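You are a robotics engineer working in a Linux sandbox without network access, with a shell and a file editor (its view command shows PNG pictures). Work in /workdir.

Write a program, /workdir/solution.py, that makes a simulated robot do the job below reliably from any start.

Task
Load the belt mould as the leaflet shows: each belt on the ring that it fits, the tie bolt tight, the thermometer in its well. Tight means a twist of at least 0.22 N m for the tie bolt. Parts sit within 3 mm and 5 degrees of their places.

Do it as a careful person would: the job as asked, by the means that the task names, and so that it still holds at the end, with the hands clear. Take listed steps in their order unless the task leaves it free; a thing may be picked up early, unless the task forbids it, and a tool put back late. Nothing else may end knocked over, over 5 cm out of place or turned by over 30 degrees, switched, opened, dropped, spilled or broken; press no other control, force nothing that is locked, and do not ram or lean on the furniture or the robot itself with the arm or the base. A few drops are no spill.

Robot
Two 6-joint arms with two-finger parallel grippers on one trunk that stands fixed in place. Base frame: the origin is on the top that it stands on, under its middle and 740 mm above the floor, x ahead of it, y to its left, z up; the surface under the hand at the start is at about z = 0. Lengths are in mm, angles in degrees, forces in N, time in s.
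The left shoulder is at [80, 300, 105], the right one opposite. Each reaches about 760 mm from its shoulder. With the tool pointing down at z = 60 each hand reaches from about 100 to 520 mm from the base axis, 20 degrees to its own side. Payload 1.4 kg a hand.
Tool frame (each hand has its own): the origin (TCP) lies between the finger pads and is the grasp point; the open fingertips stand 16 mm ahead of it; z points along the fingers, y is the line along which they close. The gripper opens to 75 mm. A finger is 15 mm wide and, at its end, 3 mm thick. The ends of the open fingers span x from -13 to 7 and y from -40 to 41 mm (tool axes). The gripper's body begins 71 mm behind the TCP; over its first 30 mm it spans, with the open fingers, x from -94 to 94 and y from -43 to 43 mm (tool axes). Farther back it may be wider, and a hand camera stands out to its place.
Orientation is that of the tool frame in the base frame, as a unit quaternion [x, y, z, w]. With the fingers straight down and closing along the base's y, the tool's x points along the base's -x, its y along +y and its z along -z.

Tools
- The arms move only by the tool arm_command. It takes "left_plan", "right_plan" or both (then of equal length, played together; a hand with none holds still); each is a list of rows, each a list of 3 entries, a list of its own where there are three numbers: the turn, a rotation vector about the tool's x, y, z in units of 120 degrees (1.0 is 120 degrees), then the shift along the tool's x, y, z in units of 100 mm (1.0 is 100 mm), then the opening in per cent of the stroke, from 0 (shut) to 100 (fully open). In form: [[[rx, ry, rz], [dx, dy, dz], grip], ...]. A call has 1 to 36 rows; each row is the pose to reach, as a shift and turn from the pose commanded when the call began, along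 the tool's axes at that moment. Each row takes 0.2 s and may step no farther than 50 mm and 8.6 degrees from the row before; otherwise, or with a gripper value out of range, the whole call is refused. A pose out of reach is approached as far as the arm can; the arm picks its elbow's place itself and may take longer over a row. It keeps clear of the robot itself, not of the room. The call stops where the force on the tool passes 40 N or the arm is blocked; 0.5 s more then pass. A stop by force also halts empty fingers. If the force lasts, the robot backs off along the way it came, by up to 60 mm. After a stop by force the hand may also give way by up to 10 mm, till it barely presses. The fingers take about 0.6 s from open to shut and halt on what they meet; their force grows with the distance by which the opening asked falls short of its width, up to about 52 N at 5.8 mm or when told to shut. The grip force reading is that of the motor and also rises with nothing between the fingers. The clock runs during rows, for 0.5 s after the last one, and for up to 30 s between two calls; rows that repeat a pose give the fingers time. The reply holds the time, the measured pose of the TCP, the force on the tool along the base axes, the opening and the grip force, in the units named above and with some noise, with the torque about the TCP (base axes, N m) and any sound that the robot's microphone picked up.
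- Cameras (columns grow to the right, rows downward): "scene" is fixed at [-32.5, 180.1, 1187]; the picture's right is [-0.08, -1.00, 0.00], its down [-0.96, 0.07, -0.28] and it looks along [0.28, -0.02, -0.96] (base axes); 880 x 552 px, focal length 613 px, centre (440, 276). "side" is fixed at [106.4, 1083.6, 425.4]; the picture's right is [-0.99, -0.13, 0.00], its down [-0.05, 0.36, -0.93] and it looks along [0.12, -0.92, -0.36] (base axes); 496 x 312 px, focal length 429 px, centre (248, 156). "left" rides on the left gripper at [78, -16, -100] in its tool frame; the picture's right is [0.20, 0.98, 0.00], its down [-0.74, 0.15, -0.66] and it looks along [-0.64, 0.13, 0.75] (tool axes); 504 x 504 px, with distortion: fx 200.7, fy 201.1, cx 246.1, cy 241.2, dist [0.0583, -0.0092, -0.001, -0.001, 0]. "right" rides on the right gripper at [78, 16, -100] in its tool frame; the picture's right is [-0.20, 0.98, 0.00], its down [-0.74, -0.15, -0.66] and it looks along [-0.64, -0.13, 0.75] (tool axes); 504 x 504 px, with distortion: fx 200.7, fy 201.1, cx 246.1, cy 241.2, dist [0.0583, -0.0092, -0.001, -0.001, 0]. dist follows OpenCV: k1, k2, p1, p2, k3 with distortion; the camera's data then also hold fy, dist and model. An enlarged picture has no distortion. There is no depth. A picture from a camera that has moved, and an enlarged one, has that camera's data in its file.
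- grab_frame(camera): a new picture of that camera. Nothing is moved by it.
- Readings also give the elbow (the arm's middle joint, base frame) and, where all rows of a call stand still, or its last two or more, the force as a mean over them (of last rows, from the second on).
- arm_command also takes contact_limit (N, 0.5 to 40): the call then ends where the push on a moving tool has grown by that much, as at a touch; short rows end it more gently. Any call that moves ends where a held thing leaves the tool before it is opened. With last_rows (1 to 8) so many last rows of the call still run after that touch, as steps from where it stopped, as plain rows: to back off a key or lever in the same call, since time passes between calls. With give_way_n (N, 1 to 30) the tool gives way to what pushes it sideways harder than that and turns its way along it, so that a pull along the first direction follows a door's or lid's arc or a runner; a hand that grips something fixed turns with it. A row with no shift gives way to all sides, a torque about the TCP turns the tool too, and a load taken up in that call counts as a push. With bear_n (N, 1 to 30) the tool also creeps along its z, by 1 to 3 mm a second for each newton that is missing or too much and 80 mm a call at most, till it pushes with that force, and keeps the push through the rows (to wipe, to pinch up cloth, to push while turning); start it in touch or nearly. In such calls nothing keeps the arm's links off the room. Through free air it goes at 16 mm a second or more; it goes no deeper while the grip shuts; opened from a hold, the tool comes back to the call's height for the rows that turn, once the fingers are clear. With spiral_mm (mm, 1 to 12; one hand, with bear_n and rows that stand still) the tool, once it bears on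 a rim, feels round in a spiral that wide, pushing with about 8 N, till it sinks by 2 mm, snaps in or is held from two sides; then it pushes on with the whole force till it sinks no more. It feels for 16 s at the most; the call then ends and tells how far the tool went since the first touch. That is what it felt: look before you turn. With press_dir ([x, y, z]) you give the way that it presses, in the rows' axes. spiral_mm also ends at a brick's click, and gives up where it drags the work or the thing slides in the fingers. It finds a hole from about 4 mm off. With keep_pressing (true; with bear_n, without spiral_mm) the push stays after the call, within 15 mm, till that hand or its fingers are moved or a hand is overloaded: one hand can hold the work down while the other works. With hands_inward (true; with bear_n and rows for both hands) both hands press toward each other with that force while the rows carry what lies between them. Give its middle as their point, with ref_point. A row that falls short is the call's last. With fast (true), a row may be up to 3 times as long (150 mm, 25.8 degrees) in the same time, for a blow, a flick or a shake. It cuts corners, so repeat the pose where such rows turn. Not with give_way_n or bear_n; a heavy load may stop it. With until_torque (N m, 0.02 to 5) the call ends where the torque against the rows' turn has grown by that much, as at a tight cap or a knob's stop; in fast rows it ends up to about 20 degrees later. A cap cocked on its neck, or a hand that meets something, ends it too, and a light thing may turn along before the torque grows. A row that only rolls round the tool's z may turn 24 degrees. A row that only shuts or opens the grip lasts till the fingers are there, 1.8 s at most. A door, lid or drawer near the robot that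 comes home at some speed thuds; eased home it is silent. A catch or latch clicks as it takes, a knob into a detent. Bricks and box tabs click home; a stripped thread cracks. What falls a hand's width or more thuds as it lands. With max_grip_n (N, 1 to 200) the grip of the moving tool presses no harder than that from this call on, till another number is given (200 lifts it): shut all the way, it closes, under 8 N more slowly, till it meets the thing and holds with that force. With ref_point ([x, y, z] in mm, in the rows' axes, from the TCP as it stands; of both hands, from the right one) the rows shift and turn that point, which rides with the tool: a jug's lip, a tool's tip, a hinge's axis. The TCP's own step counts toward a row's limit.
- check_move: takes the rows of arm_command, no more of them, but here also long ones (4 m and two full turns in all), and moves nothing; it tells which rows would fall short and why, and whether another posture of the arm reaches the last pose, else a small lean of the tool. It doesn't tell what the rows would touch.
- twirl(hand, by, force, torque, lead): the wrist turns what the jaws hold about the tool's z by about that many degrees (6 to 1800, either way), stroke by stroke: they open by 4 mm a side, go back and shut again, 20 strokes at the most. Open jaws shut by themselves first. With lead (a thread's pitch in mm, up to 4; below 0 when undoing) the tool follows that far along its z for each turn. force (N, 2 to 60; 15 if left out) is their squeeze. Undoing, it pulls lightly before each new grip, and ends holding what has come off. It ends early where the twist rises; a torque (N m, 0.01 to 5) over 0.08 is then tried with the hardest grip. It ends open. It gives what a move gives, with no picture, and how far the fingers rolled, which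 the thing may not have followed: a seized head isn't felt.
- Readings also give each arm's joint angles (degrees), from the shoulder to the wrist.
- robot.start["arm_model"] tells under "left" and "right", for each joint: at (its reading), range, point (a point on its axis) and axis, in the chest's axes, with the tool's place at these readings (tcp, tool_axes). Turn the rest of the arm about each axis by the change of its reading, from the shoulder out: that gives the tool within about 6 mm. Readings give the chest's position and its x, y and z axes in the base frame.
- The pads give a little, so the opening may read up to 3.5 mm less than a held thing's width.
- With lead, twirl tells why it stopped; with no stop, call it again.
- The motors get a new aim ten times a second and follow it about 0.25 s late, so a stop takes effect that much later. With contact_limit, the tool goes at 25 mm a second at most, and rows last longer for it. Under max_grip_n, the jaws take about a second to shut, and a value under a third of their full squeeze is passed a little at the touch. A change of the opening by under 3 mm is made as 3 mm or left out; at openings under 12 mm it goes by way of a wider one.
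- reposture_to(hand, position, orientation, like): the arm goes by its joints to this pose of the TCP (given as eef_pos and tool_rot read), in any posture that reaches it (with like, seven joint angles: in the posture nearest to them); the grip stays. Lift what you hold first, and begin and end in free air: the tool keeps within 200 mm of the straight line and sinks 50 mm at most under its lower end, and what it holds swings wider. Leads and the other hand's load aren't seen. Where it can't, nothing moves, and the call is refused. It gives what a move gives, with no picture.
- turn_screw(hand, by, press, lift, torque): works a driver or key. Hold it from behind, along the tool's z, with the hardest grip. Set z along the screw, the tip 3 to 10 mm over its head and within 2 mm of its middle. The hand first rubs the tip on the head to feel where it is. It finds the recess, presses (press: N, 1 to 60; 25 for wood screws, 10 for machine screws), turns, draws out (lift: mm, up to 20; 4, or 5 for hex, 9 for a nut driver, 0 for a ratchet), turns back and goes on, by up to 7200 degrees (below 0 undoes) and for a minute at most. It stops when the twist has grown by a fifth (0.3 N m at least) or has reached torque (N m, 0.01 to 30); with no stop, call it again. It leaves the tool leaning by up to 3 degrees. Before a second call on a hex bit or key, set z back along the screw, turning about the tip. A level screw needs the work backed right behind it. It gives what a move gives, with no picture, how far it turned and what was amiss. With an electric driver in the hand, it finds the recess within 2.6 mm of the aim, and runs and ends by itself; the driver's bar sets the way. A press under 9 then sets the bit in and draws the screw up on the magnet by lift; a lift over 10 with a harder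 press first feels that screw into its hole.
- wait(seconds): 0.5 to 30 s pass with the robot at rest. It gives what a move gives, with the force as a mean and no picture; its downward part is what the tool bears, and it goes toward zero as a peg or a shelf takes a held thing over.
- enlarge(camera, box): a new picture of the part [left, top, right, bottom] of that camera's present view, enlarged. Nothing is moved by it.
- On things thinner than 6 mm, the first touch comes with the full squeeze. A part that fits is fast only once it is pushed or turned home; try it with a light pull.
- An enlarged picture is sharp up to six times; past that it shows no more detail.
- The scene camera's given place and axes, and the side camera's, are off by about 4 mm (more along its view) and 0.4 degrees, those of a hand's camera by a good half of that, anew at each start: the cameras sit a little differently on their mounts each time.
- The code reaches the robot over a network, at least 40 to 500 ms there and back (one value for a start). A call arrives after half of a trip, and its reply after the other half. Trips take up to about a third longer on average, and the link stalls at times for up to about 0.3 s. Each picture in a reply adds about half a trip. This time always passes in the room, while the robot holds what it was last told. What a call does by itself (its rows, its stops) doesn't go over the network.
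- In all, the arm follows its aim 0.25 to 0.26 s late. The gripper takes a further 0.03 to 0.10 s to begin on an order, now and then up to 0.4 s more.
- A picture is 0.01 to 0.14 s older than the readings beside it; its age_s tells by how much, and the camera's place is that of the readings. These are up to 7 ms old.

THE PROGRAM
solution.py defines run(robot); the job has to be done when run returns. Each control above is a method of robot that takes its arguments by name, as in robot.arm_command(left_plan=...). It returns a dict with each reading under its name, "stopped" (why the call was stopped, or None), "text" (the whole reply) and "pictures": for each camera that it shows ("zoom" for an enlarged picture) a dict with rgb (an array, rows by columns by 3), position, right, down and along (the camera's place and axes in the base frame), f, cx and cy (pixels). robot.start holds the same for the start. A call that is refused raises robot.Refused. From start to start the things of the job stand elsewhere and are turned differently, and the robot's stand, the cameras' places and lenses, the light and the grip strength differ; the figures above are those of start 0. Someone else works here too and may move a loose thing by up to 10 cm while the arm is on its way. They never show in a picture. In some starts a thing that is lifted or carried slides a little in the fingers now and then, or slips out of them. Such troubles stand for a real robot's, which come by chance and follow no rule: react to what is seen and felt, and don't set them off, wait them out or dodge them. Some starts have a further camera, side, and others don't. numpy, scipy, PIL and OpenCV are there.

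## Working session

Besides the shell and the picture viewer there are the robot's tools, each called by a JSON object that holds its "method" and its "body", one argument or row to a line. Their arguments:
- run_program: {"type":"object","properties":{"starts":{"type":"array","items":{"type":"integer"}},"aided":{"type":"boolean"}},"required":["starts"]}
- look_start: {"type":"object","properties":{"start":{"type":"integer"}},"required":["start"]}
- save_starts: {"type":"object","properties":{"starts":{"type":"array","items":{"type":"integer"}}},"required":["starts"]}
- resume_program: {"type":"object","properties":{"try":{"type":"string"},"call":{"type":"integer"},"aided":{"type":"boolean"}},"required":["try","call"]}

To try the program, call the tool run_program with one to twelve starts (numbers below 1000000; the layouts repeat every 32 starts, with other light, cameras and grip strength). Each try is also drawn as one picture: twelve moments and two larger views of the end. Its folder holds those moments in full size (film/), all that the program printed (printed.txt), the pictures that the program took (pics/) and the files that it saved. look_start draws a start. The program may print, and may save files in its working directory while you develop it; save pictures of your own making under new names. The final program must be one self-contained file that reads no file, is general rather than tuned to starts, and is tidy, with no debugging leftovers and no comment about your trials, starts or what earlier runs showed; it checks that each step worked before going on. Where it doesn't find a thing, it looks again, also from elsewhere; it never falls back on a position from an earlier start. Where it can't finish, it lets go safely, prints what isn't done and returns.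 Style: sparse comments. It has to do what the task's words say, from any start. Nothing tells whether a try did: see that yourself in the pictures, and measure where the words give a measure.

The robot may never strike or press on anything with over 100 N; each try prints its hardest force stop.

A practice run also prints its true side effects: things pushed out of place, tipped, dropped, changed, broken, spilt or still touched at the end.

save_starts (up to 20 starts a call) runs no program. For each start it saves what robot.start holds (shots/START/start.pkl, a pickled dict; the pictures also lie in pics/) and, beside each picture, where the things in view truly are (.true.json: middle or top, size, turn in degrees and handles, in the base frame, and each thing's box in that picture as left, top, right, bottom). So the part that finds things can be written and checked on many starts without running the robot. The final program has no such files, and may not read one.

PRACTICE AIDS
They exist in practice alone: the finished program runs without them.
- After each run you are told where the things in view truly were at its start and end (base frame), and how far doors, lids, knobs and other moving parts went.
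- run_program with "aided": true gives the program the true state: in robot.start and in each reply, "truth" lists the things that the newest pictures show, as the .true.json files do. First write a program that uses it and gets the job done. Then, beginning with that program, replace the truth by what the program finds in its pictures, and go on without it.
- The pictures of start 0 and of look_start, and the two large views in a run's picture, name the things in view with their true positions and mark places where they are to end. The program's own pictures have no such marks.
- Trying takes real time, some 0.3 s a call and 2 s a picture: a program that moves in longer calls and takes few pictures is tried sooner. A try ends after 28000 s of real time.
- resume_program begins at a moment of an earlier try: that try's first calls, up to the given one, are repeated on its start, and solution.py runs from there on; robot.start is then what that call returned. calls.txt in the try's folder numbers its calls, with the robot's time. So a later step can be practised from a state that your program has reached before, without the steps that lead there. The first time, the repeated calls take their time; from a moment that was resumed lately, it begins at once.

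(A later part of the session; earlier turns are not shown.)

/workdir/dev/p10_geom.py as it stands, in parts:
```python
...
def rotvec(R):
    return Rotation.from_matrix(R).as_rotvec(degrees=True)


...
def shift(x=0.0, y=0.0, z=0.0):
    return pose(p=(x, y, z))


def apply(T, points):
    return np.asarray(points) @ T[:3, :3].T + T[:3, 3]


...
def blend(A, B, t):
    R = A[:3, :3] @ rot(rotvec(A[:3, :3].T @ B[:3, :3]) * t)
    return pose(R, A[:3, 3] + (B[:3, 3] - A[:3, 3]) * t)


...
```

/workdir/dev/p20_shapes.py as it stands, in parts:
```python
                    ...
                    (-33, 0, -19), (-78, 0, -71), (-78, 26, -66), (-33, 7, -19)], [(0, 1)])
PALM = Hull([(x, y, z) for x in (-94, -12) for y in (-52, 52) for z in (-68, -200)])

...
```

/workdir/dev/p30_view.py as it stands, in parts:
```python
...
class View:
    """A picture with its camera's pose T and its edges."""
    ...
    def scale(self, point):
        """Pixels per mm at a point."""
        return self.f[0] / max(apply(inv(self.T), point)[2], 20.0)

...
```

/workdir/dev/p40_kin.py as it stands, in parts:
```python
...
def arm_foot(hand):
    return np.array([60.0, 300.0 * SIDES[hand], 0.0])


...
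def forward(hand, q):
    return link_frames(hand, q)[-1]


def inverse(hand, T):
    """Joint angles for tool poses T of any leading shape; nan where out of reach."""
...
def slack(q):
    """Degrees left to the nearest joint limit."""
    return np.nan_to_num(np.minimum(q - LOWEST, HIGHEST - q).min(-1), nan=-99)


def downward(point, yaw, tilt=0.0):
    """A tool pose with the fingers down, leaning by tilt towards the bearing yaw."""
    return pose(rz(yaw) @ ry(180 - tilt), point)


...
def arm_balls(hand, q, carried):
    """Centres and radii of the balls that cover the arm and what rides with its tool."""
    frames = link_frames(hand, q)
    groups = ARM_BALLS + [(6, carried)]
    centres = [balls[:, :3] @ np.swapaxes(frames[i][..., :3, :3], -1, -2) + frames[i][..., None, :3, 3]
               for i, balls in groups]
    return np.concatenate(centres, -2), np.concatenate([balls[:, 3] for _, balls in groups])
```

View /workdir/m.png

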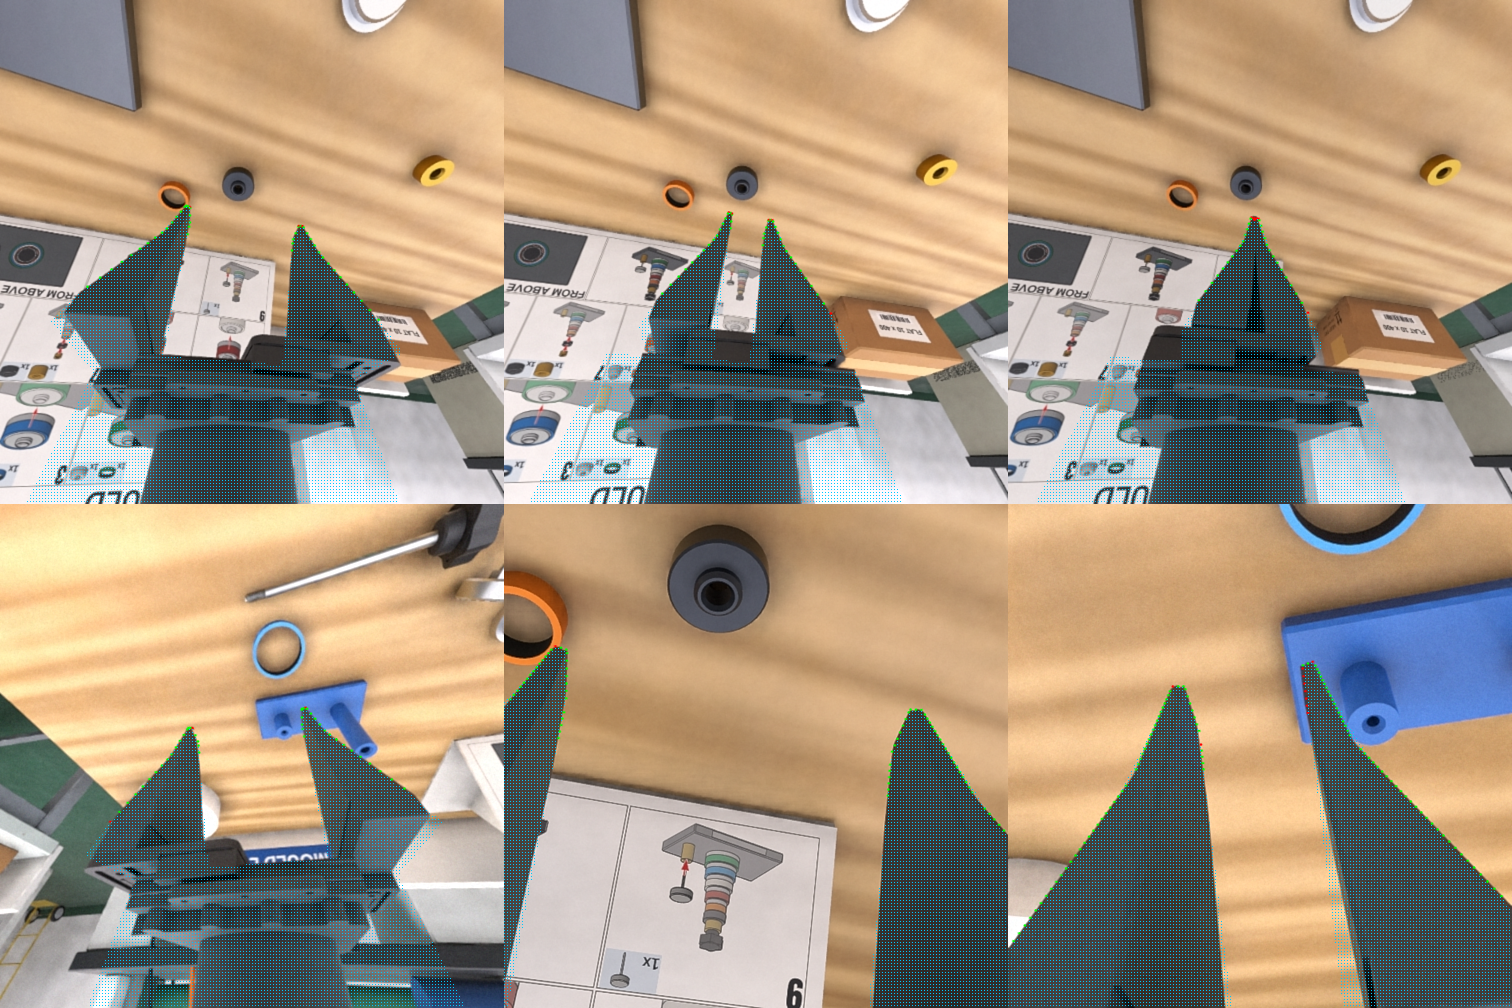

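```bash
cd /workdir; sed -i 's/for z in (-68, -200)\])/for z in (-60, -200)])/' dev/p20_shapes.py
cat > dev/p50_arm.py <<'E'


# ---------------------------------------------------------------- arms

class Trouble(Exception):
    """A step went wrong; it may be tried again."""


class Estimate:
    """A Kalman filter over named groups of numbers."""

    def __init__(self):
        self.x, self.P, self.slots = np.zeros(0), np.zeros((0, 0)), {}

    def __getitem__(self, key):
        return self.x[self.slots[key]]

    def reset(self, key, mean, sigma):
        if key not in self.slots:
            self.slots[key] = len(self.x) + np.arange(len(sigma))
            self.x, self.P = np.pad(self.x, (0, len(sigma))), np.pad(self.P, (0, len(sigma)))
        i = self.slots[key]
        self.P[i] = self.P[:, i] = 0
        self.x[i], self.P[i, i] = mean, np.square(sigma)

    def slopes(self, keys, function):
        value = function()
        H = np.zeros((len(value), len(self.x)))
        for i in np.concatenate([self.slots[key] for key in keys]):
            self.x[i] += 0.01
            H[:, i] = (function() - value) * 100
            self.x[i] -= 0.01
        return value, H

    def update(self, keys, misfit):
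        """Takes in a misfit of unit noise, unless part of it stays too large; gives what stays."""
        prior = self.x.copy()
        for _ in range(3):
            value, H = self.slopes(keys, misfit)
            gain = self.P @ H.T @ inv(H @ self.P @ H.T + np.eye(len(value)))
            self.x = prior + gain @ (H @ (self.x - prior) - value)
        left = np.abs(misfit())
        if left.max() > 3.5:
            self.x = prior
        else:
            self.P -= gain @ H @ self.P
        return left


def motion(values):
    return pose(rot(values[3:6]), values[:3])


STROKE = 75.0
SHAKE = np.array([0.5, 1.0, -1.0, 0.7, 0.7, 0.6])


class Arm:
    """One arm. Its poses are true ones; those that the robot reads or is given are called told."""

    def __init__(self, robot, hand, estimate):
        self.robot, self.hand, self.estimate = robot, hand, estimate
        self.foot = arm_foot(hand)
        # Shift and lean of the foot, zero of each joint, sag of shoulder, elbow and wrist.
        estimate.reset(hand, [4, 0, 0, 0, -0.8, 0, 0, 1, 0, 1, 0, 0, 0, 0, 0.8],
                       [6, 5, 3, 0.6, 1, 0.1, 1.5, 1.2, 1.2, 1.5, 2.5, 3.5, 0.5, 0.5, 0.6])
        estimate.reset(hand + ' camera', 0, [2.5] * 3 + [0.3] * 3)
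        self.read(robot.start)
        self.command, self.opening = self.told, STROKE
        self.load = self.hold = None

    def read(self, reply):
        side = SIDES[self.hand]
        angles = np.array(reply[f'{self.hand}_joint angles'])[[0, 1, 3, 4, 5, 6]]
        self.q = angles * [-side, 1, 1, 1, side, -side] - [0, 0, 0, 0, 90 * side, 0]
        self.told = pose(forward(self.hand, self.q)[:3, :3], reply[f'{self.hand}_eef_pos'])
        self.width = reply[f'{self.hand}_gripper_width']
        self.reply = reply

    def bent(self, q):
        """The true joint angles for told ones, and the true pose of the arm's stand."""
        errors = self.estimate[self.hand]
        levers = np.sin(np.radians(np.cumsum(q[..., 1:4], -1) - [0, 14, 0]))
        q = q + errors[6:12]
        q[..., 1:4] += errors[12:15] * levers
        return q, shift(*self.foot) @ motion(errors) @ shift(*-self.foot)

    def at(self, q):
        true, stand = self.bent(q)
        return stand @ forward(self.hand, true)

    def correction(self, q):
        return self.at(q) @ inv(forward(self.hand, q))

    @property
    def pose(self):
        return self.correction(self.q) @ self.told

    def joints(self, T):
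        """Told joint angles that bring the tool to the true pose T."""
        stand = self.bent(self.q)[1]
        true = q = inverse(self.hand, inv(stand) @ T)
        for _ in range(2):
            q = q + true - self.bent(q)[0]
        return q

    def camera(self, q, told):
        return self.correction(q) @ told @ motion(self.estimate[self.hand + ' camera'])

    def balls(self, q, carried):
        true, stand = self.bent(q)
        centres, radii = arm_balls(self.hand, true, carried)
        return apply(stand, centres), radii

    def play(self, qs, opening=None, **options):
        """Runs one row for each set of joint angles; raises Trouble where the arm is stopped."""
        self.opening = self.opening if opening is None else float(np.clip(opening, 0, STROKE))
        poses = forward(self.hand, np.array(qs))
        for part in np.array_split(poses, -(-len(poses) // 36)):
            rows = [[(rotvec(D[:3, :3]) / 120).tolist(), (D[:3, 3] / 100).tolist(), self.opening / STROKE * 100]
                    for D in inv(self.command) @ part]
            self.read(self.robot.arm_command(**{f'{self.hand}_plan': rows}, **options))
            self.command = part[-1]
            short = [key for key in self.reply if 'out of reach' in key]
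            if self.reply['stopped'] or short:
                self.command = self.told
                raise Trouble(f'{self.hand} arm stopped: {self.reply["stopped"] or self.reply[short[0]]}')

    @property
    def aim(self):
        q = inverse(self.hand, self.command)
        return self.q if np.isnan(q).any() else q

    def paced(self, waypoints, step):
        """Rows along straight legs in joint space, easing in and out of each leg."""
        qs = []
        for a, b in zip(waypoints, waypoints[1:]):
            poses = forward(self.hand, np.linspace(a, b, 9))
            far, turn = np.max([gap(A, B) for A, B in zip(poses, poses[1:])], 0) * 8
            count = int(np.ceil(max(far / step, turn / 7, np.abs(b - a).max() / 8, 1)))
            ramp = np.cumsum([0.4] + [1] * (count - 1) + [0.5, 0.1])
            qs += [a + (b - a) * t for t in ramp / ramp[-1]]
        return qs

    def line(self, T, step, start=None):
        """Joint angles along a straight line of the tool to the pose T."""
        start = self.at(self.aim) if start is None else start
        far, turn = gap(start, T)
        count = int(np.ceil(max(far / step, turn / 5, 1)))
        qs = self.joints(np.array([blend(start, T, (k + 1) / count) for k in range(count)]))
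        if slack(qs).min() < -1.5:
            raise Trouble(f'{self.hand} arm cannot reach')
        return list(qs)

    def settle(self, qs, opening=None, shaking=0.0, free=True, **options):
        """Runs rows, then a fading shake that frees the joints from their friction."""
        sizes = np.r_[np.full(len(qs), shaking), np.linspace(2.0, 0.5, 7), 0]
        qs = np.array(list(qs) + [qs[-1]] * 8)
        shake = (sizes * (-1) ** np.arange(len(qs))[::-1])[:, None] * SHAKE
        room = np.minimum(qs - LOWEST, HIGHEST - qs).min(0) + 1.5
        self.play(qs + np.clip(shake, -np.abs(room), np.abs(room)), opening, **options)
        if free:
            self.command = blend(self.command, self.told, 0.7 if gap(self.command, self.told)[0] < 1.5 else 1)

    def go(self, T, step=15, **options):
        self.settle(self.line(T, step), **options)

    def grip(self, opening, **options):
        self.play([self.aim] * 3, opening, **options)
E
cat > dev/e5.py <<'E'

import pickle
def lookout(arm, turn, sway, roll):
    side = SIDES[arm.hand]
    q = inverse(arm.hand, downward(arm.foot + [330, 0, 390], 0, 78))
    return q + np.array([turn, 0, 0, 0, sway, roll]) * side
def run(robot):
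    est=Estimate();A=[Arm(robot,h,est) for h in SIDES];log=[]
    st={k:v for k,v in robot.start.items()};log.append(('start',st))
    for a in A:
        q=lookout(a,0,0,0);q[0]=a.q[0];a.play(a.paced([a.aim,q],40))
    for k,p in enumerate([(-25,-22,20),(25,22,-25),(85,-15,0)]):
        for a in A:
            a.settle(a.paced([a.aim,lookout(a,*p)],40))
            print(gap(a.told,forward(a.hand,lookout(a,*p))))
            log.append(('hand',a.hand,a.reply,robot.grab_frame(camera=a.hand)['pictures'][a.hand]))
        if k!=1:
            w=robot.grab_frame(camera='scene')['pictures']['scene'];H,W=w['rgb'].shape[:2]
            tiles=[robot.enlarge(camera='scene',box=[W*i//3,H*j//3,W*(i+1)//3,H*(j+1)//3])['pictures']['zoom'] for i in range(3) for j in range(3)]
            log.append(('scene',w,tiles,[a.q for a in A]))
    pickle.dump(log,open('log.pkl','wb'))
E
cat dev/p[0-9]*.py dev/e5.py > solution.py; python3 -c "
exec(open('solution.py').read());print(inverse('left', downward(arm_foot('left') + [330, 0, 390], 0, 78)))"
```

```text
[  0.         -27.71363436  96.58531062  33.12832374   0.
   0.        ]
```

{"method": "run_program", "body": {
  "starts": [7,10,14,16,20,25,27,40]
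}}

```text
start 7: the program ran to its end; ended at 50 s after 34 calls; force stops 0; side effects: none; picture: runs/009_start7/film.png
truly, at the start (base frame, mm): largest mould ring middle [724.0, 256.0, 13.0], turned 11.0 degrees; uncured belt middle [190.0, -186.0, 6.0], turned 47.0 degrees; large mould ring middle [332.0, 361.0, 13.0], turned -78.0 degrees; uncured belt middle [260.0, 296.0, 6.0], turned 55.0 degrees; medium mould ring middle [670.0, 508.0, 13.0], turned 43.0 degrees; uncured belt middle [369.0, -84.0, 6.0], turned 176.0 degrees; small mould ring middle [658.0, 185.0, 13.0], turned 90.0 degrees; uncured belt middle [478.0, 17.0, 6.0], turned 117.0 degrees; smallest mould ring middle [688.0, 378.0, 13.0], turned -43.0 degrees; uncured belt middle [128.0, 153.0, 6.0], turned 65.0 degrees; mould cover middle [555.0, 265.0, 10.0], turned 51.0 degrees; thrust collar middle [276.0, 41.0, 8.0], turned 71.0 degrees; dial thermometer middle [-47.0, -180.0, 34.0], turned 55.0 degrees; tie bolt middle [266.0, -101.0, 19.0], turned 126.0 degrees; mould base middle [392.0, 173.0, 24.0], turned -135.0 degrees; bolt holder middle [307.0, -207.0, 45.0], turned -129.0 degrees
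truly, at the end (base frame, mm): largest mould ring middle [724.0, 256.0, 13.0], turned 11.0 degrees; uncured belt middle [190.0, -186.0, 6.0], turned 47.0 degrees; large mould ring middle [332.0, 361.0, 13.0], turned -78.0 degrees; uncured belt middle [260.0, 296.0, 6.0], turned 55.0 degrees; medium mould ring middle [670.0, 508.0, 13.0], turned 43.0 degrees; uncured belt middle [369.0, -84.0, 6.0], turned 176.0 degrees; small mould ring middle [658.0, 185.0, 13.0], turned 90.0 degrees; uncured belt middle [478.0, 17.0, 6.0], turned 117.0 degrees; smallest mould ring middle [688.0, 378.0, 13.0], turned -43.0 degrees; uncured belt middle [128.0, 153.0, 6.0], turned 65.0 degrees; mould cover middle [555.0, 265.0, 10.0], turned 51.0 degrees; thrust collar middle [276.0, 41.0, 8.0], turned 71.0 degrees; dial thermometer middle [-47.0, -180.0, 34.0], turned 55.0 degrees; tie bolt middle [266.0, -101.0, 19.0], turned 126.0 degrees; roll of belting middle [205.0, -460.0, 20.0], turned 45.0 degrees
(np.float64(1.8584907352280196), np.float64(0.27206881848670517))
(np.float64(0.8773800185042697), np.float64(0.13951525560797745))
(np.float64(1.156513196893472), np.float64(0.3935568727107622))
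(np.float64(2.3992934013918803), np.float64(0.4232067195807683))
(np.float64(1.5506663714553968), np.float64(0.22360677504513055))
(np.float64(1.278559489351769), np.float64(0.3878837016115304))

start 10: the program ran to its end; ended at 39 s after 34 calls; force stops 0; side effects: none; picture: runs/009_start10/film.png
truly, at the start (base frame, mm): largest mould ring middle [487.0, 430.0, 13.0], turned 12.0 degrees; uncured belt middle [167.0, 17.0, 6.0], turned -100.0 degrees; large mould ring middle [651.0, 416.0, 13.0], turned 49.0 degrees; uncured belt middle [436.0, 50.0, 6.0], turned 35.0 degrees; medium mould ring middle [618.0, 609.0, 13.0], turned 49.0 degrees; uncured belt middle [60.0, -98.0, 6.0], turned 2.0 degrees; small mould ring middle [388.0, 338.0, 13.0], turned -36.0 degrees; uncured belt middle [197.0, 245.0, 6.0], turned -102.0 degrees; smallest mould ring middle [688.0, 298.0, 13.0], turned -115.0 degrees; uncured belt middle [299.0, 308.0, 6.0], turned 8.0 degrees; mould cover middle [545.0, 100.0, 10.0], turned 104.0 degrees; thrust collar middle [562.0, 170.0, 8.0], turned 55.0 degrees; dial thermometer middle [451.0, 85.0, 13.0], turned -19.0 degrees; tie bolt middle [392.0, -236.0, 12.0], turned -61.0 degrees; mould base middle [428.0, 209.0, 24.0], turned -135.0 degrees; roll of belting middle [240.0, -424.0, 20.0], turned 45.0 degrees
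truly, at the end (base frame, mm): largest mould ring middle [487.0, 430.0, 13.0], turned 12.0 degrees; uncured belt middle [167.0, 17.0, 6.0], turned -100.0 degrees; large mould ring middle [651.0, 416.0, 13.0], turned 49.0 degrees; uncured belt middle [436.0, 50.0, 6.0], turned 35.0 degrees; medium mould ring middle [618.0, 609.0, 13.0], turned 49.0 degrees; uncured belt middle [60.0, -98.0, 6.0], turned 2.0 degrees; small mould ring middle [388.0, 338.0, 13.0], turned -36.0 degrees; uncured belt middle [197.0, 245.0, 6.0], turned -102.0 degrees; smallest mould ring middle [688.0, 298.0, 13.0], turned -115.0 degrees; uncured belt middle [299.0, 308.0, 6.0], turned 8.0 degrees; mould cover middle [545.0, 100.0, 10.0], turned 104.0 degrees; thrust collar middle [562.0, 170.0, 8.0], turned 55.0 degrees; dial thermometer middle [451.0, 85.0, 13.0], turned -19.0 degrees; tie bolt middle [392.0, -236.0, 12.0], turned -61.0 degrees; roll of belting middle [240.0, -424.0, 20.0], turned 45.0 degrees
(np.float64(2.1455201482360895), np.float64(0.3542810066902952))
(np.float64(1.6052140667299089), np.float64(0.2608898663239921))
(np.float64(2.150979336072488), np.float64(0.27557804262378444))
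(np.float64(2.1278385923153524), np.float64(0.3287891633245075))
(np.float64(4.279134529979967), np.float64(0.41871117340433267))
(np.float64(0.9808106888412395), np.float64(0.2126190685096108))

start 14: the program ran to its end; ended at 49 s after 34 calls; force stops 0; side effects: none; picture: runs/009_start14/film.png
truly, at the start (base frame, mm): largest mould ring middle [637.0, 539.0, 13.0], turned 23.0 degrees; uncured belt middle [0.0, -188.0, 6.0], turned 73.0 degrees; large mould ring middle [300.0, 343.0, 13.0], turned 34.0 degrees; uncured belt middle [234.0, -56.0, 6.0], turned 166.0 degrees; medium mould ring middle [209.0, 391.0, 13.0], turned -124.0 degrees; uncured belt middle [176.0, -141.0, 6.0], turned 169.0 degrees; small mould ring middle [405.0, 439.0, 13.0], turned -22.0 degrees; uncured belt middle [183.0, 165.0, 6.0], turned 15.0 degrees; smallest mould ring middle [544.0, 372.0, 13.0], turned 179.0 degrees; uncured belt middle [131.0, 21.0, 6.0], turned 110.0 degrees; mould cover middle [653.0, 295.0, 10.0], turned 15.0 degrees; thrust collar middle [498.0, 297.0, 8.0], turned -7.0 degrees; dial thermometer middle [197.0, -62.0, 19.0], turned 99.0 degrees; tie bolt middle [386.0, -4.0, 12.0], turned 161.0 degrees; roll of belting middle [170.0, -495.0, 20.0], turned 45.0 degrees; bolt holder middle [230.0, -202.0, 45.0], turned -135.0 degrees
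truly, at the end (base frame, mm): largest mould ring middle [637.0, 539.0, 13.0], turned 23.0 degrees; uncured belt middle [0.0, -188.0, 6.0], turned 73.0 degrees; large mould ring middle [300.0, 343.0, 13.0], turned 34.0 degrees; uncured belt middle [234.0, -56.0, 6.0], turned 166.0 degrees; medium mould ring middle [209.0, 391.0, 13.0], turned -124.0 degrees; uncured belt middle [176.0, -141.0, 6.0], turned 169.0 degrees; small mould ring middle [405.0, 439.0, 13.0], turned -22.0 degrees; uncured belt middle [183.0, 165.0, 6.0], turned 15.0 degrees; smallest mould ring middle [544.0, 372.0, 13.0], turned 179.0 degrees; uncured belt middle [131.0, 21.0, 6.0], turned 110.0 degrees; mould cover middle [653.0, 295.0, 10.0], turned 15.0 degrees; thrust collar middle [498.0, 297.0, 8.0], turned -7.0 degrees; dial thermometer middle [197.0, -62.0, 19.0], turned 99.0 degrees; tie bolt middle [386.0, -4.0, 12.0], turned 161.0 degrees; roll of belting middle [170.0, -495.0, 20.0], turned 45.0 degrees
(np.float64(1.505102672815048), np.float64(0.1414213472624335))
(np.float64(1.1043314647584206), np.float64(0.14142134726242953))
(np.float64(0.8348164381651088), np.float64(0.3892009356921325))
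(np.float64(2.115521226467173), np.float64(0.2851891889019091))
(np.float64(1.9147588206911503), np.float64(0.37476585152502445))
(np.float64(0.33378030939726555), np.float64(0.19308764412099022))

start 16: the program ran to its end; ended at 38 s after 34 calls; force stops 0; side effects: none; picture: runs/009_start16/film.png
truly, at the start (base frame, mm): largest mould ring middle [298.0, 315.0, 13.0], turned 13.0 degrees; uncured belt middle [279.0, -192.0, 6.0], turned -69.0 degrees; large mould ring middle [443.0, -107.0, 13.0], turned -82.0 degrees; uncured belt middle [133.0, -153.0, 6.0], turned 67.0 degrees; medium mould ring middle [479.0, 369.0, 13.0], turned 62.0 degrees; uncured belt middle [337.0, -279.0, 6.0], turned -35.0 degrees; small mould ring middle [295.0, 177.0, 13.0], turned -164.0 degrees; uncured belt middle [297.0, -498.0, 6.0], turned 119.0 degrees; smallest mould ring middle [455.0, 136.0, 13.0], turned 144.0 degrees; uncured belt middle [509.0, -419.0, 6.0], turned 177.0 degrees; mould cover middle [90.0, 146.0, 10.0], turned 176.0 degrees; thrust collar middle [237.0, 389.0, 8.0], turned 97.0 degrees; dial thermometer middle [413.0, -260.0, 31.0], turned 169.0 degrees; tie bolt middle [527.0, -290.0, 18.0], turned -74.0 degrees; bolt holder middle [442.0, -277.0, 45.0], turned -96.0 degrees; mould base middle [305.0, 0.0, 24.0], turned -90.0 degrees
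truly, at the end (base frame, mm): largest mould ring middle [298.0, 315.0, 13.0], turned 13.0 degrees; uncured belt middle [279.0, -192.0, 6.0], turned -69.0 degrees; large mould ring middle [443.0, -107.0, 13.0], turned -82.0 degrees; uncured belt middle [133.0, -153.0, 6.0], turned 67.0 degrees; medium mould ring middle [479.0, 369.0, 13.0], turned 62.0 degrees; uncured belt middle [337.0, -279.0, 6.0], turned -35.0 degrees; small mould ring middle [295.0, 177.0, 13.0], turned -164.0 degrees; uncured belt middle [297.0, -498.0, 6.0], turned 119.0 degrees; smallest mould ring middle [455.0, 136.0, 13.0], turned 144.0 degrees; uncured belt middle [509.0, -419.0, 6.0], turned 177.0 degrees; mould cover middle [90.0, 146.0, 10.0], turned 176.0 degrees; thrust collar middle [237.0, 389.0, 8.0], turned 97.0 degrees; dial thermometer middle [413.0, -260.0, 31.0], turned 169.0 degrees; tie bolt middle [527.0, -290.0, 18.0], turned -74.0 degrees
(np.float64(2.46261934230122), np.float64(0.31764106022200506))
(np.float64(1.5898205597315782), np.float64(0.3289559374592463))
(np.float64(2.550728362471657), np.float64(0.4844454959226159))
(np.float64(1.330469955913459), np.float64(0.18152467891386662))
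(np.float64(2.1896897279742404), np.float64(0.19813806189484523))
(np.float64(1.5328834611633455), np.float64(0.34493948036781663))

start 20: the program ran to its end; ended at 56 s after 34 calls; force stops 0; side effects: none; picture: runs/009_start20/film.png
truly, at the start (base frame, mm): largest mould ring middle [352.0, 392.0, 13.0], turned -107.0 degrees; uncured belt middle [135.0, 23.0, 6.0], turned 12.0 degrees; large mould ring middle [311.0, -93.0, 13.0], turned -151.0 degrees; uncured belt middle [423.0, -80.0, 6.0], turned -126.0 degrees; medium mould ring middle [252.0, 262.0, 13.0], turned 136.0 degrees; uncured belt middle [93.0, -61.0, 6.0], turned -164.0 degrees; small mould ring middle [120.0, 166.0, 13.0], turned 59.0 degrees; uncured belt middle [302.0, -184.0, 6.0], turned 11.0 degrees; smallest mould ring middle [360.0, 525.0, 13.0], turned 59.0 degrees; uncured belt middle [375.0, -415.0, 6.0], turned 16.0 degrees; mould cover middle [205.0, 357.0, 10.0], turned -25.0 degrees; thrust collar middle [449.0, 24.0, 8.0], turned 90.0 degrees; dial thermometer middle [519.0, -66.0, 34.0], turned -26.0 degrees; tie bolt middle [292.0, -363.0, 12.0], turned 148.0 degrees; bolt holder middle [455.0, -230.0, 45.0], turned -90.0 degrees; mould base middle [305.0, 100.0, 24.0], turned -90.0 degrees
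truly, at the end (base frame, mm): largest mould ring middle [352.0, 392.0, 13.0], turned -107.0 degrees; uncured belt middle [135.0, 23.0, 6.0], turned 12.0 degrees; large mould ring middle [311.0, -93.0, 13.0], turned -151.0 degrees; uncured belt middle [423.0, -80.0, 6.0], turned -126.0 degrees; medium mould ring middle [252.0, 262.0, 13.0], turned 136.0 degrees; uncured belt middle [93.0, -61.0, 6.0], turned -164.0 degrees; small mould ring middle [120.0, 166.0, 13.0], turned 59.0 degrees; uncured belt middle [302.0, -184.0, 6.0], turned 11.0 degrees; smallest mould ring middle [360.0, 525.0, 13.0], turned 59.0 degrees; uncured belt middle [375.0, -415.0, 6.0], turned 16.0 degrees; mould cover middle [205.0, 357.0, 10.0], turned -25.0 degrees; thrust collar middle [449.0, 24.0, 8.0], turned 90.0 degrees; dial thermometer middle [519.0, -66.0, 34.0], turned -26.0 degrees; tie bolt middle [292.0, -363.0, 12.0], turned 148.0 degrees
(np.float64(0.26394725803498303), np.float64(0.2403202109737419))
(np.float64(1.5504738615273759), np.float64(0.16521377142851162))
(np.float64(1.8932109866728581), np.float64(0.42426382638996085))
(np.float64(1.336104060081122), np.float64(0.36055500081778463))
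(np.float64(1.9112693555787397), np.float64(0.25171003180491586))
(np.float64(1.3009244462028473), np.float64(0.38614284403422844))

start 25: the program ran to its end; ended at 38 s after 34 calls; force stops 0; side effects: none; picture: runs/009_start25/film.png
truly, at the start (base frame, mm): largest mould ring middle [348.0, 377.0, 13.0], turned -59.0 degrees; uncured belt middle [252.0, 161.0, 6.0], turned -156.0 degrees; large mould ring middle [615.0, 499.0, 13.0], turned 122.0 degrees; uncured belt middle [379.0, -279.0, 6.0], turned 120.0 degrees; medium mould ring middle [508.0, 323.0, 13.0], turned -64.0 degrees; uncured belt middle [473.0, -210.0, 6.0], turned 79.0 degrees; small mould ring middle [518.0, 149.0, 13.0], turned -176.0 degrees; uncured belt middle [121.0, -1.0, 6.0], turned -30.0 degrees; smallest mould ring middle [823.0, 298.0, 13.0], turned 26.0 degrees; uncured belt middle [188.0, -31.0, 6.0], turned -143.0 degrees; mould cover middle [698.0, 274.0, 10.0], turned 136.0 degrees; thrust collar middle [609.0, 170.0, 8.0], turned -61.0 degrees; dial thermometer middle [288.0, -18.0, 34.0], turned 114.0 degrees; tie bolt middle [371.0, -238.0, 12.0], turned 97.0 degrees; mould base middle [428.0, 209.0, 24.0], turned -135.0 degrees; bolt holder middle [301.0, -131.0, 45.0], turned -135.0 degrees
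truly, at the end (base frame, mm): largest mould ring middle [348.0, 377.0, 13.0], turned -59.0 degrees; uncured belt middle [252.0, 161.0, 6.0], turned -156.0 degrees; large mould ring middle [615.0, 499.0, 13.0], turned 122.0 degrees; uncured belt middle [379.0, -279.0, 6.0], turned 120.0 degrees; medium mould ring middle [508.0, 323.0, 13.0], turned -64.0 degrees; uncured belt middle [473.0, -210.0, 6.0], turned 79.0 degrees; small mould ring middle [518.0, 149.0, 13.0], turned -176.0 degrees; uncured belt middle [121.0, -1.0, 6.0], turned -30.0 degrees; smallest mould ring middle [823.0, 298.0, 13.0], turned 26.0 degrees; uncured belt middle [188.0, -31.0, 6.0], turned -143.0 degrees; mould cover middle [698.0, 274.0, 10.0], turned 136.0 degrees; thrust collar middle [609.0, 170.0, 8.0], turned -61.0 degrees; dial thermometer middle [288.0, -18.0, 34.0], turned 114.0 degrees; tie bolt middle [371.0, -238.0, 12.0], turned 97.0 degrees; roll of belting middle [240.0, -424.0, 20.0], turned 45.0 degrees
(np.float64(1.5016254937056273), np.float64(0.2742893600182378))
(np.float64(1.976621607763131), np.float64(0.27400806851535675))
(np.float64(1.225282205980307), np.float64(0.32024425771909915))
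(np.float64(0.4164501032502402), np.float64(0.24032021097373601))
(np.float64(0.38953158346124966), np.float64(0.220155073304838))
(np.float64(0.967358913998249), np.float64(0.17641684973251556))

start 27: the program ran to its end; ended at 38 s after 34 calls; force stops 0; side effects: none; picture: runs/009_start27/film.png
truly, at the start (base frame, mm): largest mould ring middle [532.0, 259.0, 13.0], turned -26.0 degrees; uncured belt middle [245.0, 186.0, 6.0], turned 115.0 degrees; large mould ring middle [266.0, 359.0, 13.0], turned -171.0 degrees; uncured belt middle [130.0, -29.0, 6.0], turned 159.0 degrees; medium mould ring middle [504.0, 531.0, 13.0], turned 162.0 degrees; uncured belt middle [204.0, -153.0, 6.0], turned -111.0 degrees; small mould ring middle [604.0, 379.0, 13.0], turned -162.0 degrees; uncured belt middle [337.0, 265.0, 6.0], turned -38.0 degrees; smallest mould ring middle [442.0, 330.0, 13.0], turned 108.0 degrees; uncured belt middle [85.0, 143.0, 6.0], turned 32.0 degrees; mould cover middle [535.0, 106.0, 10.0], turned 169.0 degrees; thrust collar middle [412.0, 485.0, 8.0], turned -8.0 degrees; dial thermometer middle [231.0, -211.0, 19.0], turned -150.0 degrees; tie bolt middle [358.0, -47.0, 15.0], turned 21.0 degrees; mould base middle [392.0, 173.0, 24.0], turned -135.0 degrees; roll of belting middle [205.0, -460.0, 20.0], turned 45.0 degrees
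truly, at the end (base frame, mm): largest mould ring middle [532.0, 259.0, 13.0], turned -26.0 degrees; uncured belt middle [245.0, 186.0, 6.0], turned 115.0 degrees; large mould ring middle [266.0, 359.0, 13.0], turned -171.0 degrees; uncured belt middle [130.0, -29.0, 6.0], turned 159.0 degrees; medium mould ring middle [504.0, 531.0, 13.0], turned 162.0 degrees; uncured belt middle [204.0, -153.0, 6.0], turned -111.0 degrees; small mould ring middle [604.0, 379.0, 13.0], turned -162.0 degrees; uncured belt middle [337.0, 265.0, 6.0], turned -38.0 degrees; smallest mould ring middle [442.0, 330.0, 13.0], turned 108.0 degrees; uncured belt middle [85.0, 143.0, 6.0], turned 32.0 degrees; mould cover middle [535.0, 106.0, 10.0], turned 169.0 degrees; thrust collar middle [412.0, 485.0, 8.0], turned -8.0 degrees; dial thermometer middle [231.0, -211.0, 19.0], turned -150.0 degrees; tie bolt middle [358.0, -47.0, 15.0], turned 21.0 degrees; roll of belting middle [205.0, -460.0, 20.0], turned 45.0 degrees
(np.float64(2.234352013755989), np.float64(0.16876549750477082))
(np.float64(2.6027048460096895), np.float64(0.28917233871224146))
(np.float64(3.7811656296616873), np.float64(0.13852975585934052))
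(np.float64(1.28150190973876), np.float64(0.3348057126408732))
(np.float64(1.705891744170212), np.float64(0.22823942041803125))
(np.float64(2.0544091877547954), np.float64(0.3162277298936406))

start 40: the program ran to its end; ended at 41 s after 34 calls; force stops 0; side effects: none; picture: runs/009_start40/film.png
truly, at the start (base frame, mm): largest mould ring middle [421.0, 331.0, 13.0], turned -57.0 degrees; uncured belt middle [467.0, 53.0, 6.0], turned 120.0 degrees; large mould ring middle [474.0, 435.0, 13.0], turned -121.0 degrees; uncured belt middle [359.0, -176.0, 6.0], turned 66.0 degrees; medium mould ring middle [130.0, 479.0, 13.0], turned 172.0 degrees; uncured belt middle [260.0, -415.0, 6.0], turned -82.0 degrees; small mould ring middle [186.0, 90.0, 13.0], turned -43.0 degrees; uncured belt middle [445.0, 145.0, 6.0], turned 49.0 degrees; smallest mould ring middle [307.0, 293.0, 13.0], turned -5.0 degrees; uncured belt middle [332.0, -327.0, 6.0], turned 171.0 degrees; mould cover middle [369.0, 495.0, 10.0], turned -35.0 degrees; thrust collar middle [192.0, 259.0, 8.0], turned 22.0 degrees; dial thermometer middle [227.0, -27.0, 34.0], turned -30.0 degrees; tie bolt middle [445.0, 143.0, 17.0], turned 81.0 degrees; bolt holder middle [455.0, -230.0, 45.0], turned -90.0 degrees; mould base middle [305.0, 100.0, 24.0], turned -90.0 degrees
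truly, at the end (base frame, mm): largest mould ring middle [421.0, 331.0, 13.0], turned -57.0 degrees; large mould ring middle [474.0, 435.0, 13.0], turned -121.0 degrees; uncured belt middle [359.0, -176.0, 6.0], turned 66.0 degrees; medium mould ring middle [130.0, 479.0, 13.0], turned 172.0 degrees; uncured belt middle [260.0, -415.0, 6.0], turned -82.0 degrees; small mould ring middle [186.0, 90.0, 13.0], turned -43.0 degrees; smallest mould ring middle [307.0, 293.0, 13.0], turned -5.0 degrees; uncured belt middle [332.0, -327.0, 6.0], turned 171.0 degrees; mould cover middle [369.0, 495.0, 10.0], turned -35.0 degrees; thrust collar middle [192.0, 259.0, 8.0], turned 22.0 degrees; dial thermometer middle [227.0, -27.0, 34.0], turned -30.0 degrees; tie bolt middle [445.0, 143.0, 17.0], turned 81.0 degrees
(np.float64(2.507292961360646), np.float64(0.5418867504164938))
(np.float64(0.28113431214694845), np.float64(0.15724762507908416))
(np.float64(0.9414513472174374), np.float64(0.5915997227696396))
(np.float64(0.8804369834700405), np.float64(0.16580750793031374))
(np.float64(2.0210409181271713), np.float64(0.4134042589280893))
(np.float64(1.9366450428974318), np.float64(0.17510276079036297))
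```

```bash
cd /workdir; cat >> dev/p30_view.py <<'E'


def stitched(wide, tiles, zoom):
    """One large picture from enlarged parts of a wide one."""
    size = np.int32(np.array(wide['rgb'].shape[1::-1]) * zoom)
    whole = dict(wide, f=wide['f'] * zoom, cx=wide['cx'] * zoom, cy=wide['cy'] * zoom)
    whole['rgb'] = cv2.resize(wide['rgb'], tuple(size), interpolation=cv2.INTER_CUBIC)
    for tile in tiles:
        k = whole['f'] / tile['f']
        M = np.array([[k, 0, whole['cx'] - 0.5 - k * (tile['cx'] - 0.5)],
                      [0, k, whole['cy'] - 0.5 - k * (tile['cy'] - 0.5)]])
        inside = cv2.warpAffine(np.ones(tile['rgb'].shape[:2], np.uint8), M, tuple(size), flags=cv2.INTER_NEAREST)
        part = cv2.warpAffine(tile['rgb'], M, tuple(size), flags=cv2.INTER_CUBIC, borderMode=cv2.BORDER_REPLICATE)
        whole['rgb'][inside > 0] = part[inside > 0]
    return whole
E
cat > dev/t15.py <<'E'
exec(open('dev/dv.py').read())
ims=[]
for s in (7,10,14,16,20,25,27,40):
    L=pickle.load(open(f'runs/009_start{s}/log.pkl','rb'))
    S=[l for l in L if l[0]=='scene']
    v=View(S[0][1]);print(s,v.eye,v.scale(np.array([300,0,0])),S[0][2][0]['rgb'].shape,S[0][2][0]['f']/S[0][1]['f'])
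    ims.append(stitched(S[1][1],S[1][2],2.5)['rgb'])
tile(ims,2,w=900)
tile([l[3]['rgb'] for l in L if l[0]=='hand'],3,'m2.png')
E
python3 dev/t15.py
```

```text
7 [ 231.2  534.  1099.6] 0.49731214799232804 (552, 880, 3) 3.0000000000000004
10 [ 427.4  737.3 1431.5] 0.4491083326200633 (552, 880, 3) 3.0
14 [-159.4  182.5 1464.6] 0.4943025224392067 (552, 880, 3) 3.0000000000000004
16 [ -45.1 -166.8 1105.7] 0.5096710608207248 (552, 880, 3) 3.0001678133915086
20 [-224.2 -527.9  869.3] 0.6302319829437313 (552, 880, 3) 3.0001389081816923
25 [ 333.3  457.9 1159. ] 0.3854169428330717 (552, 880, 3) 2.9999999999999996
27 [ 372.9  251.  1124.2] 0.44277298804320386 (552, 880, 3) 2.9997997196074504
40 [ -656.1 -1021.9  1185.6] 0.413778245941002 (552, 880, 3) 3.0000000000000004
```

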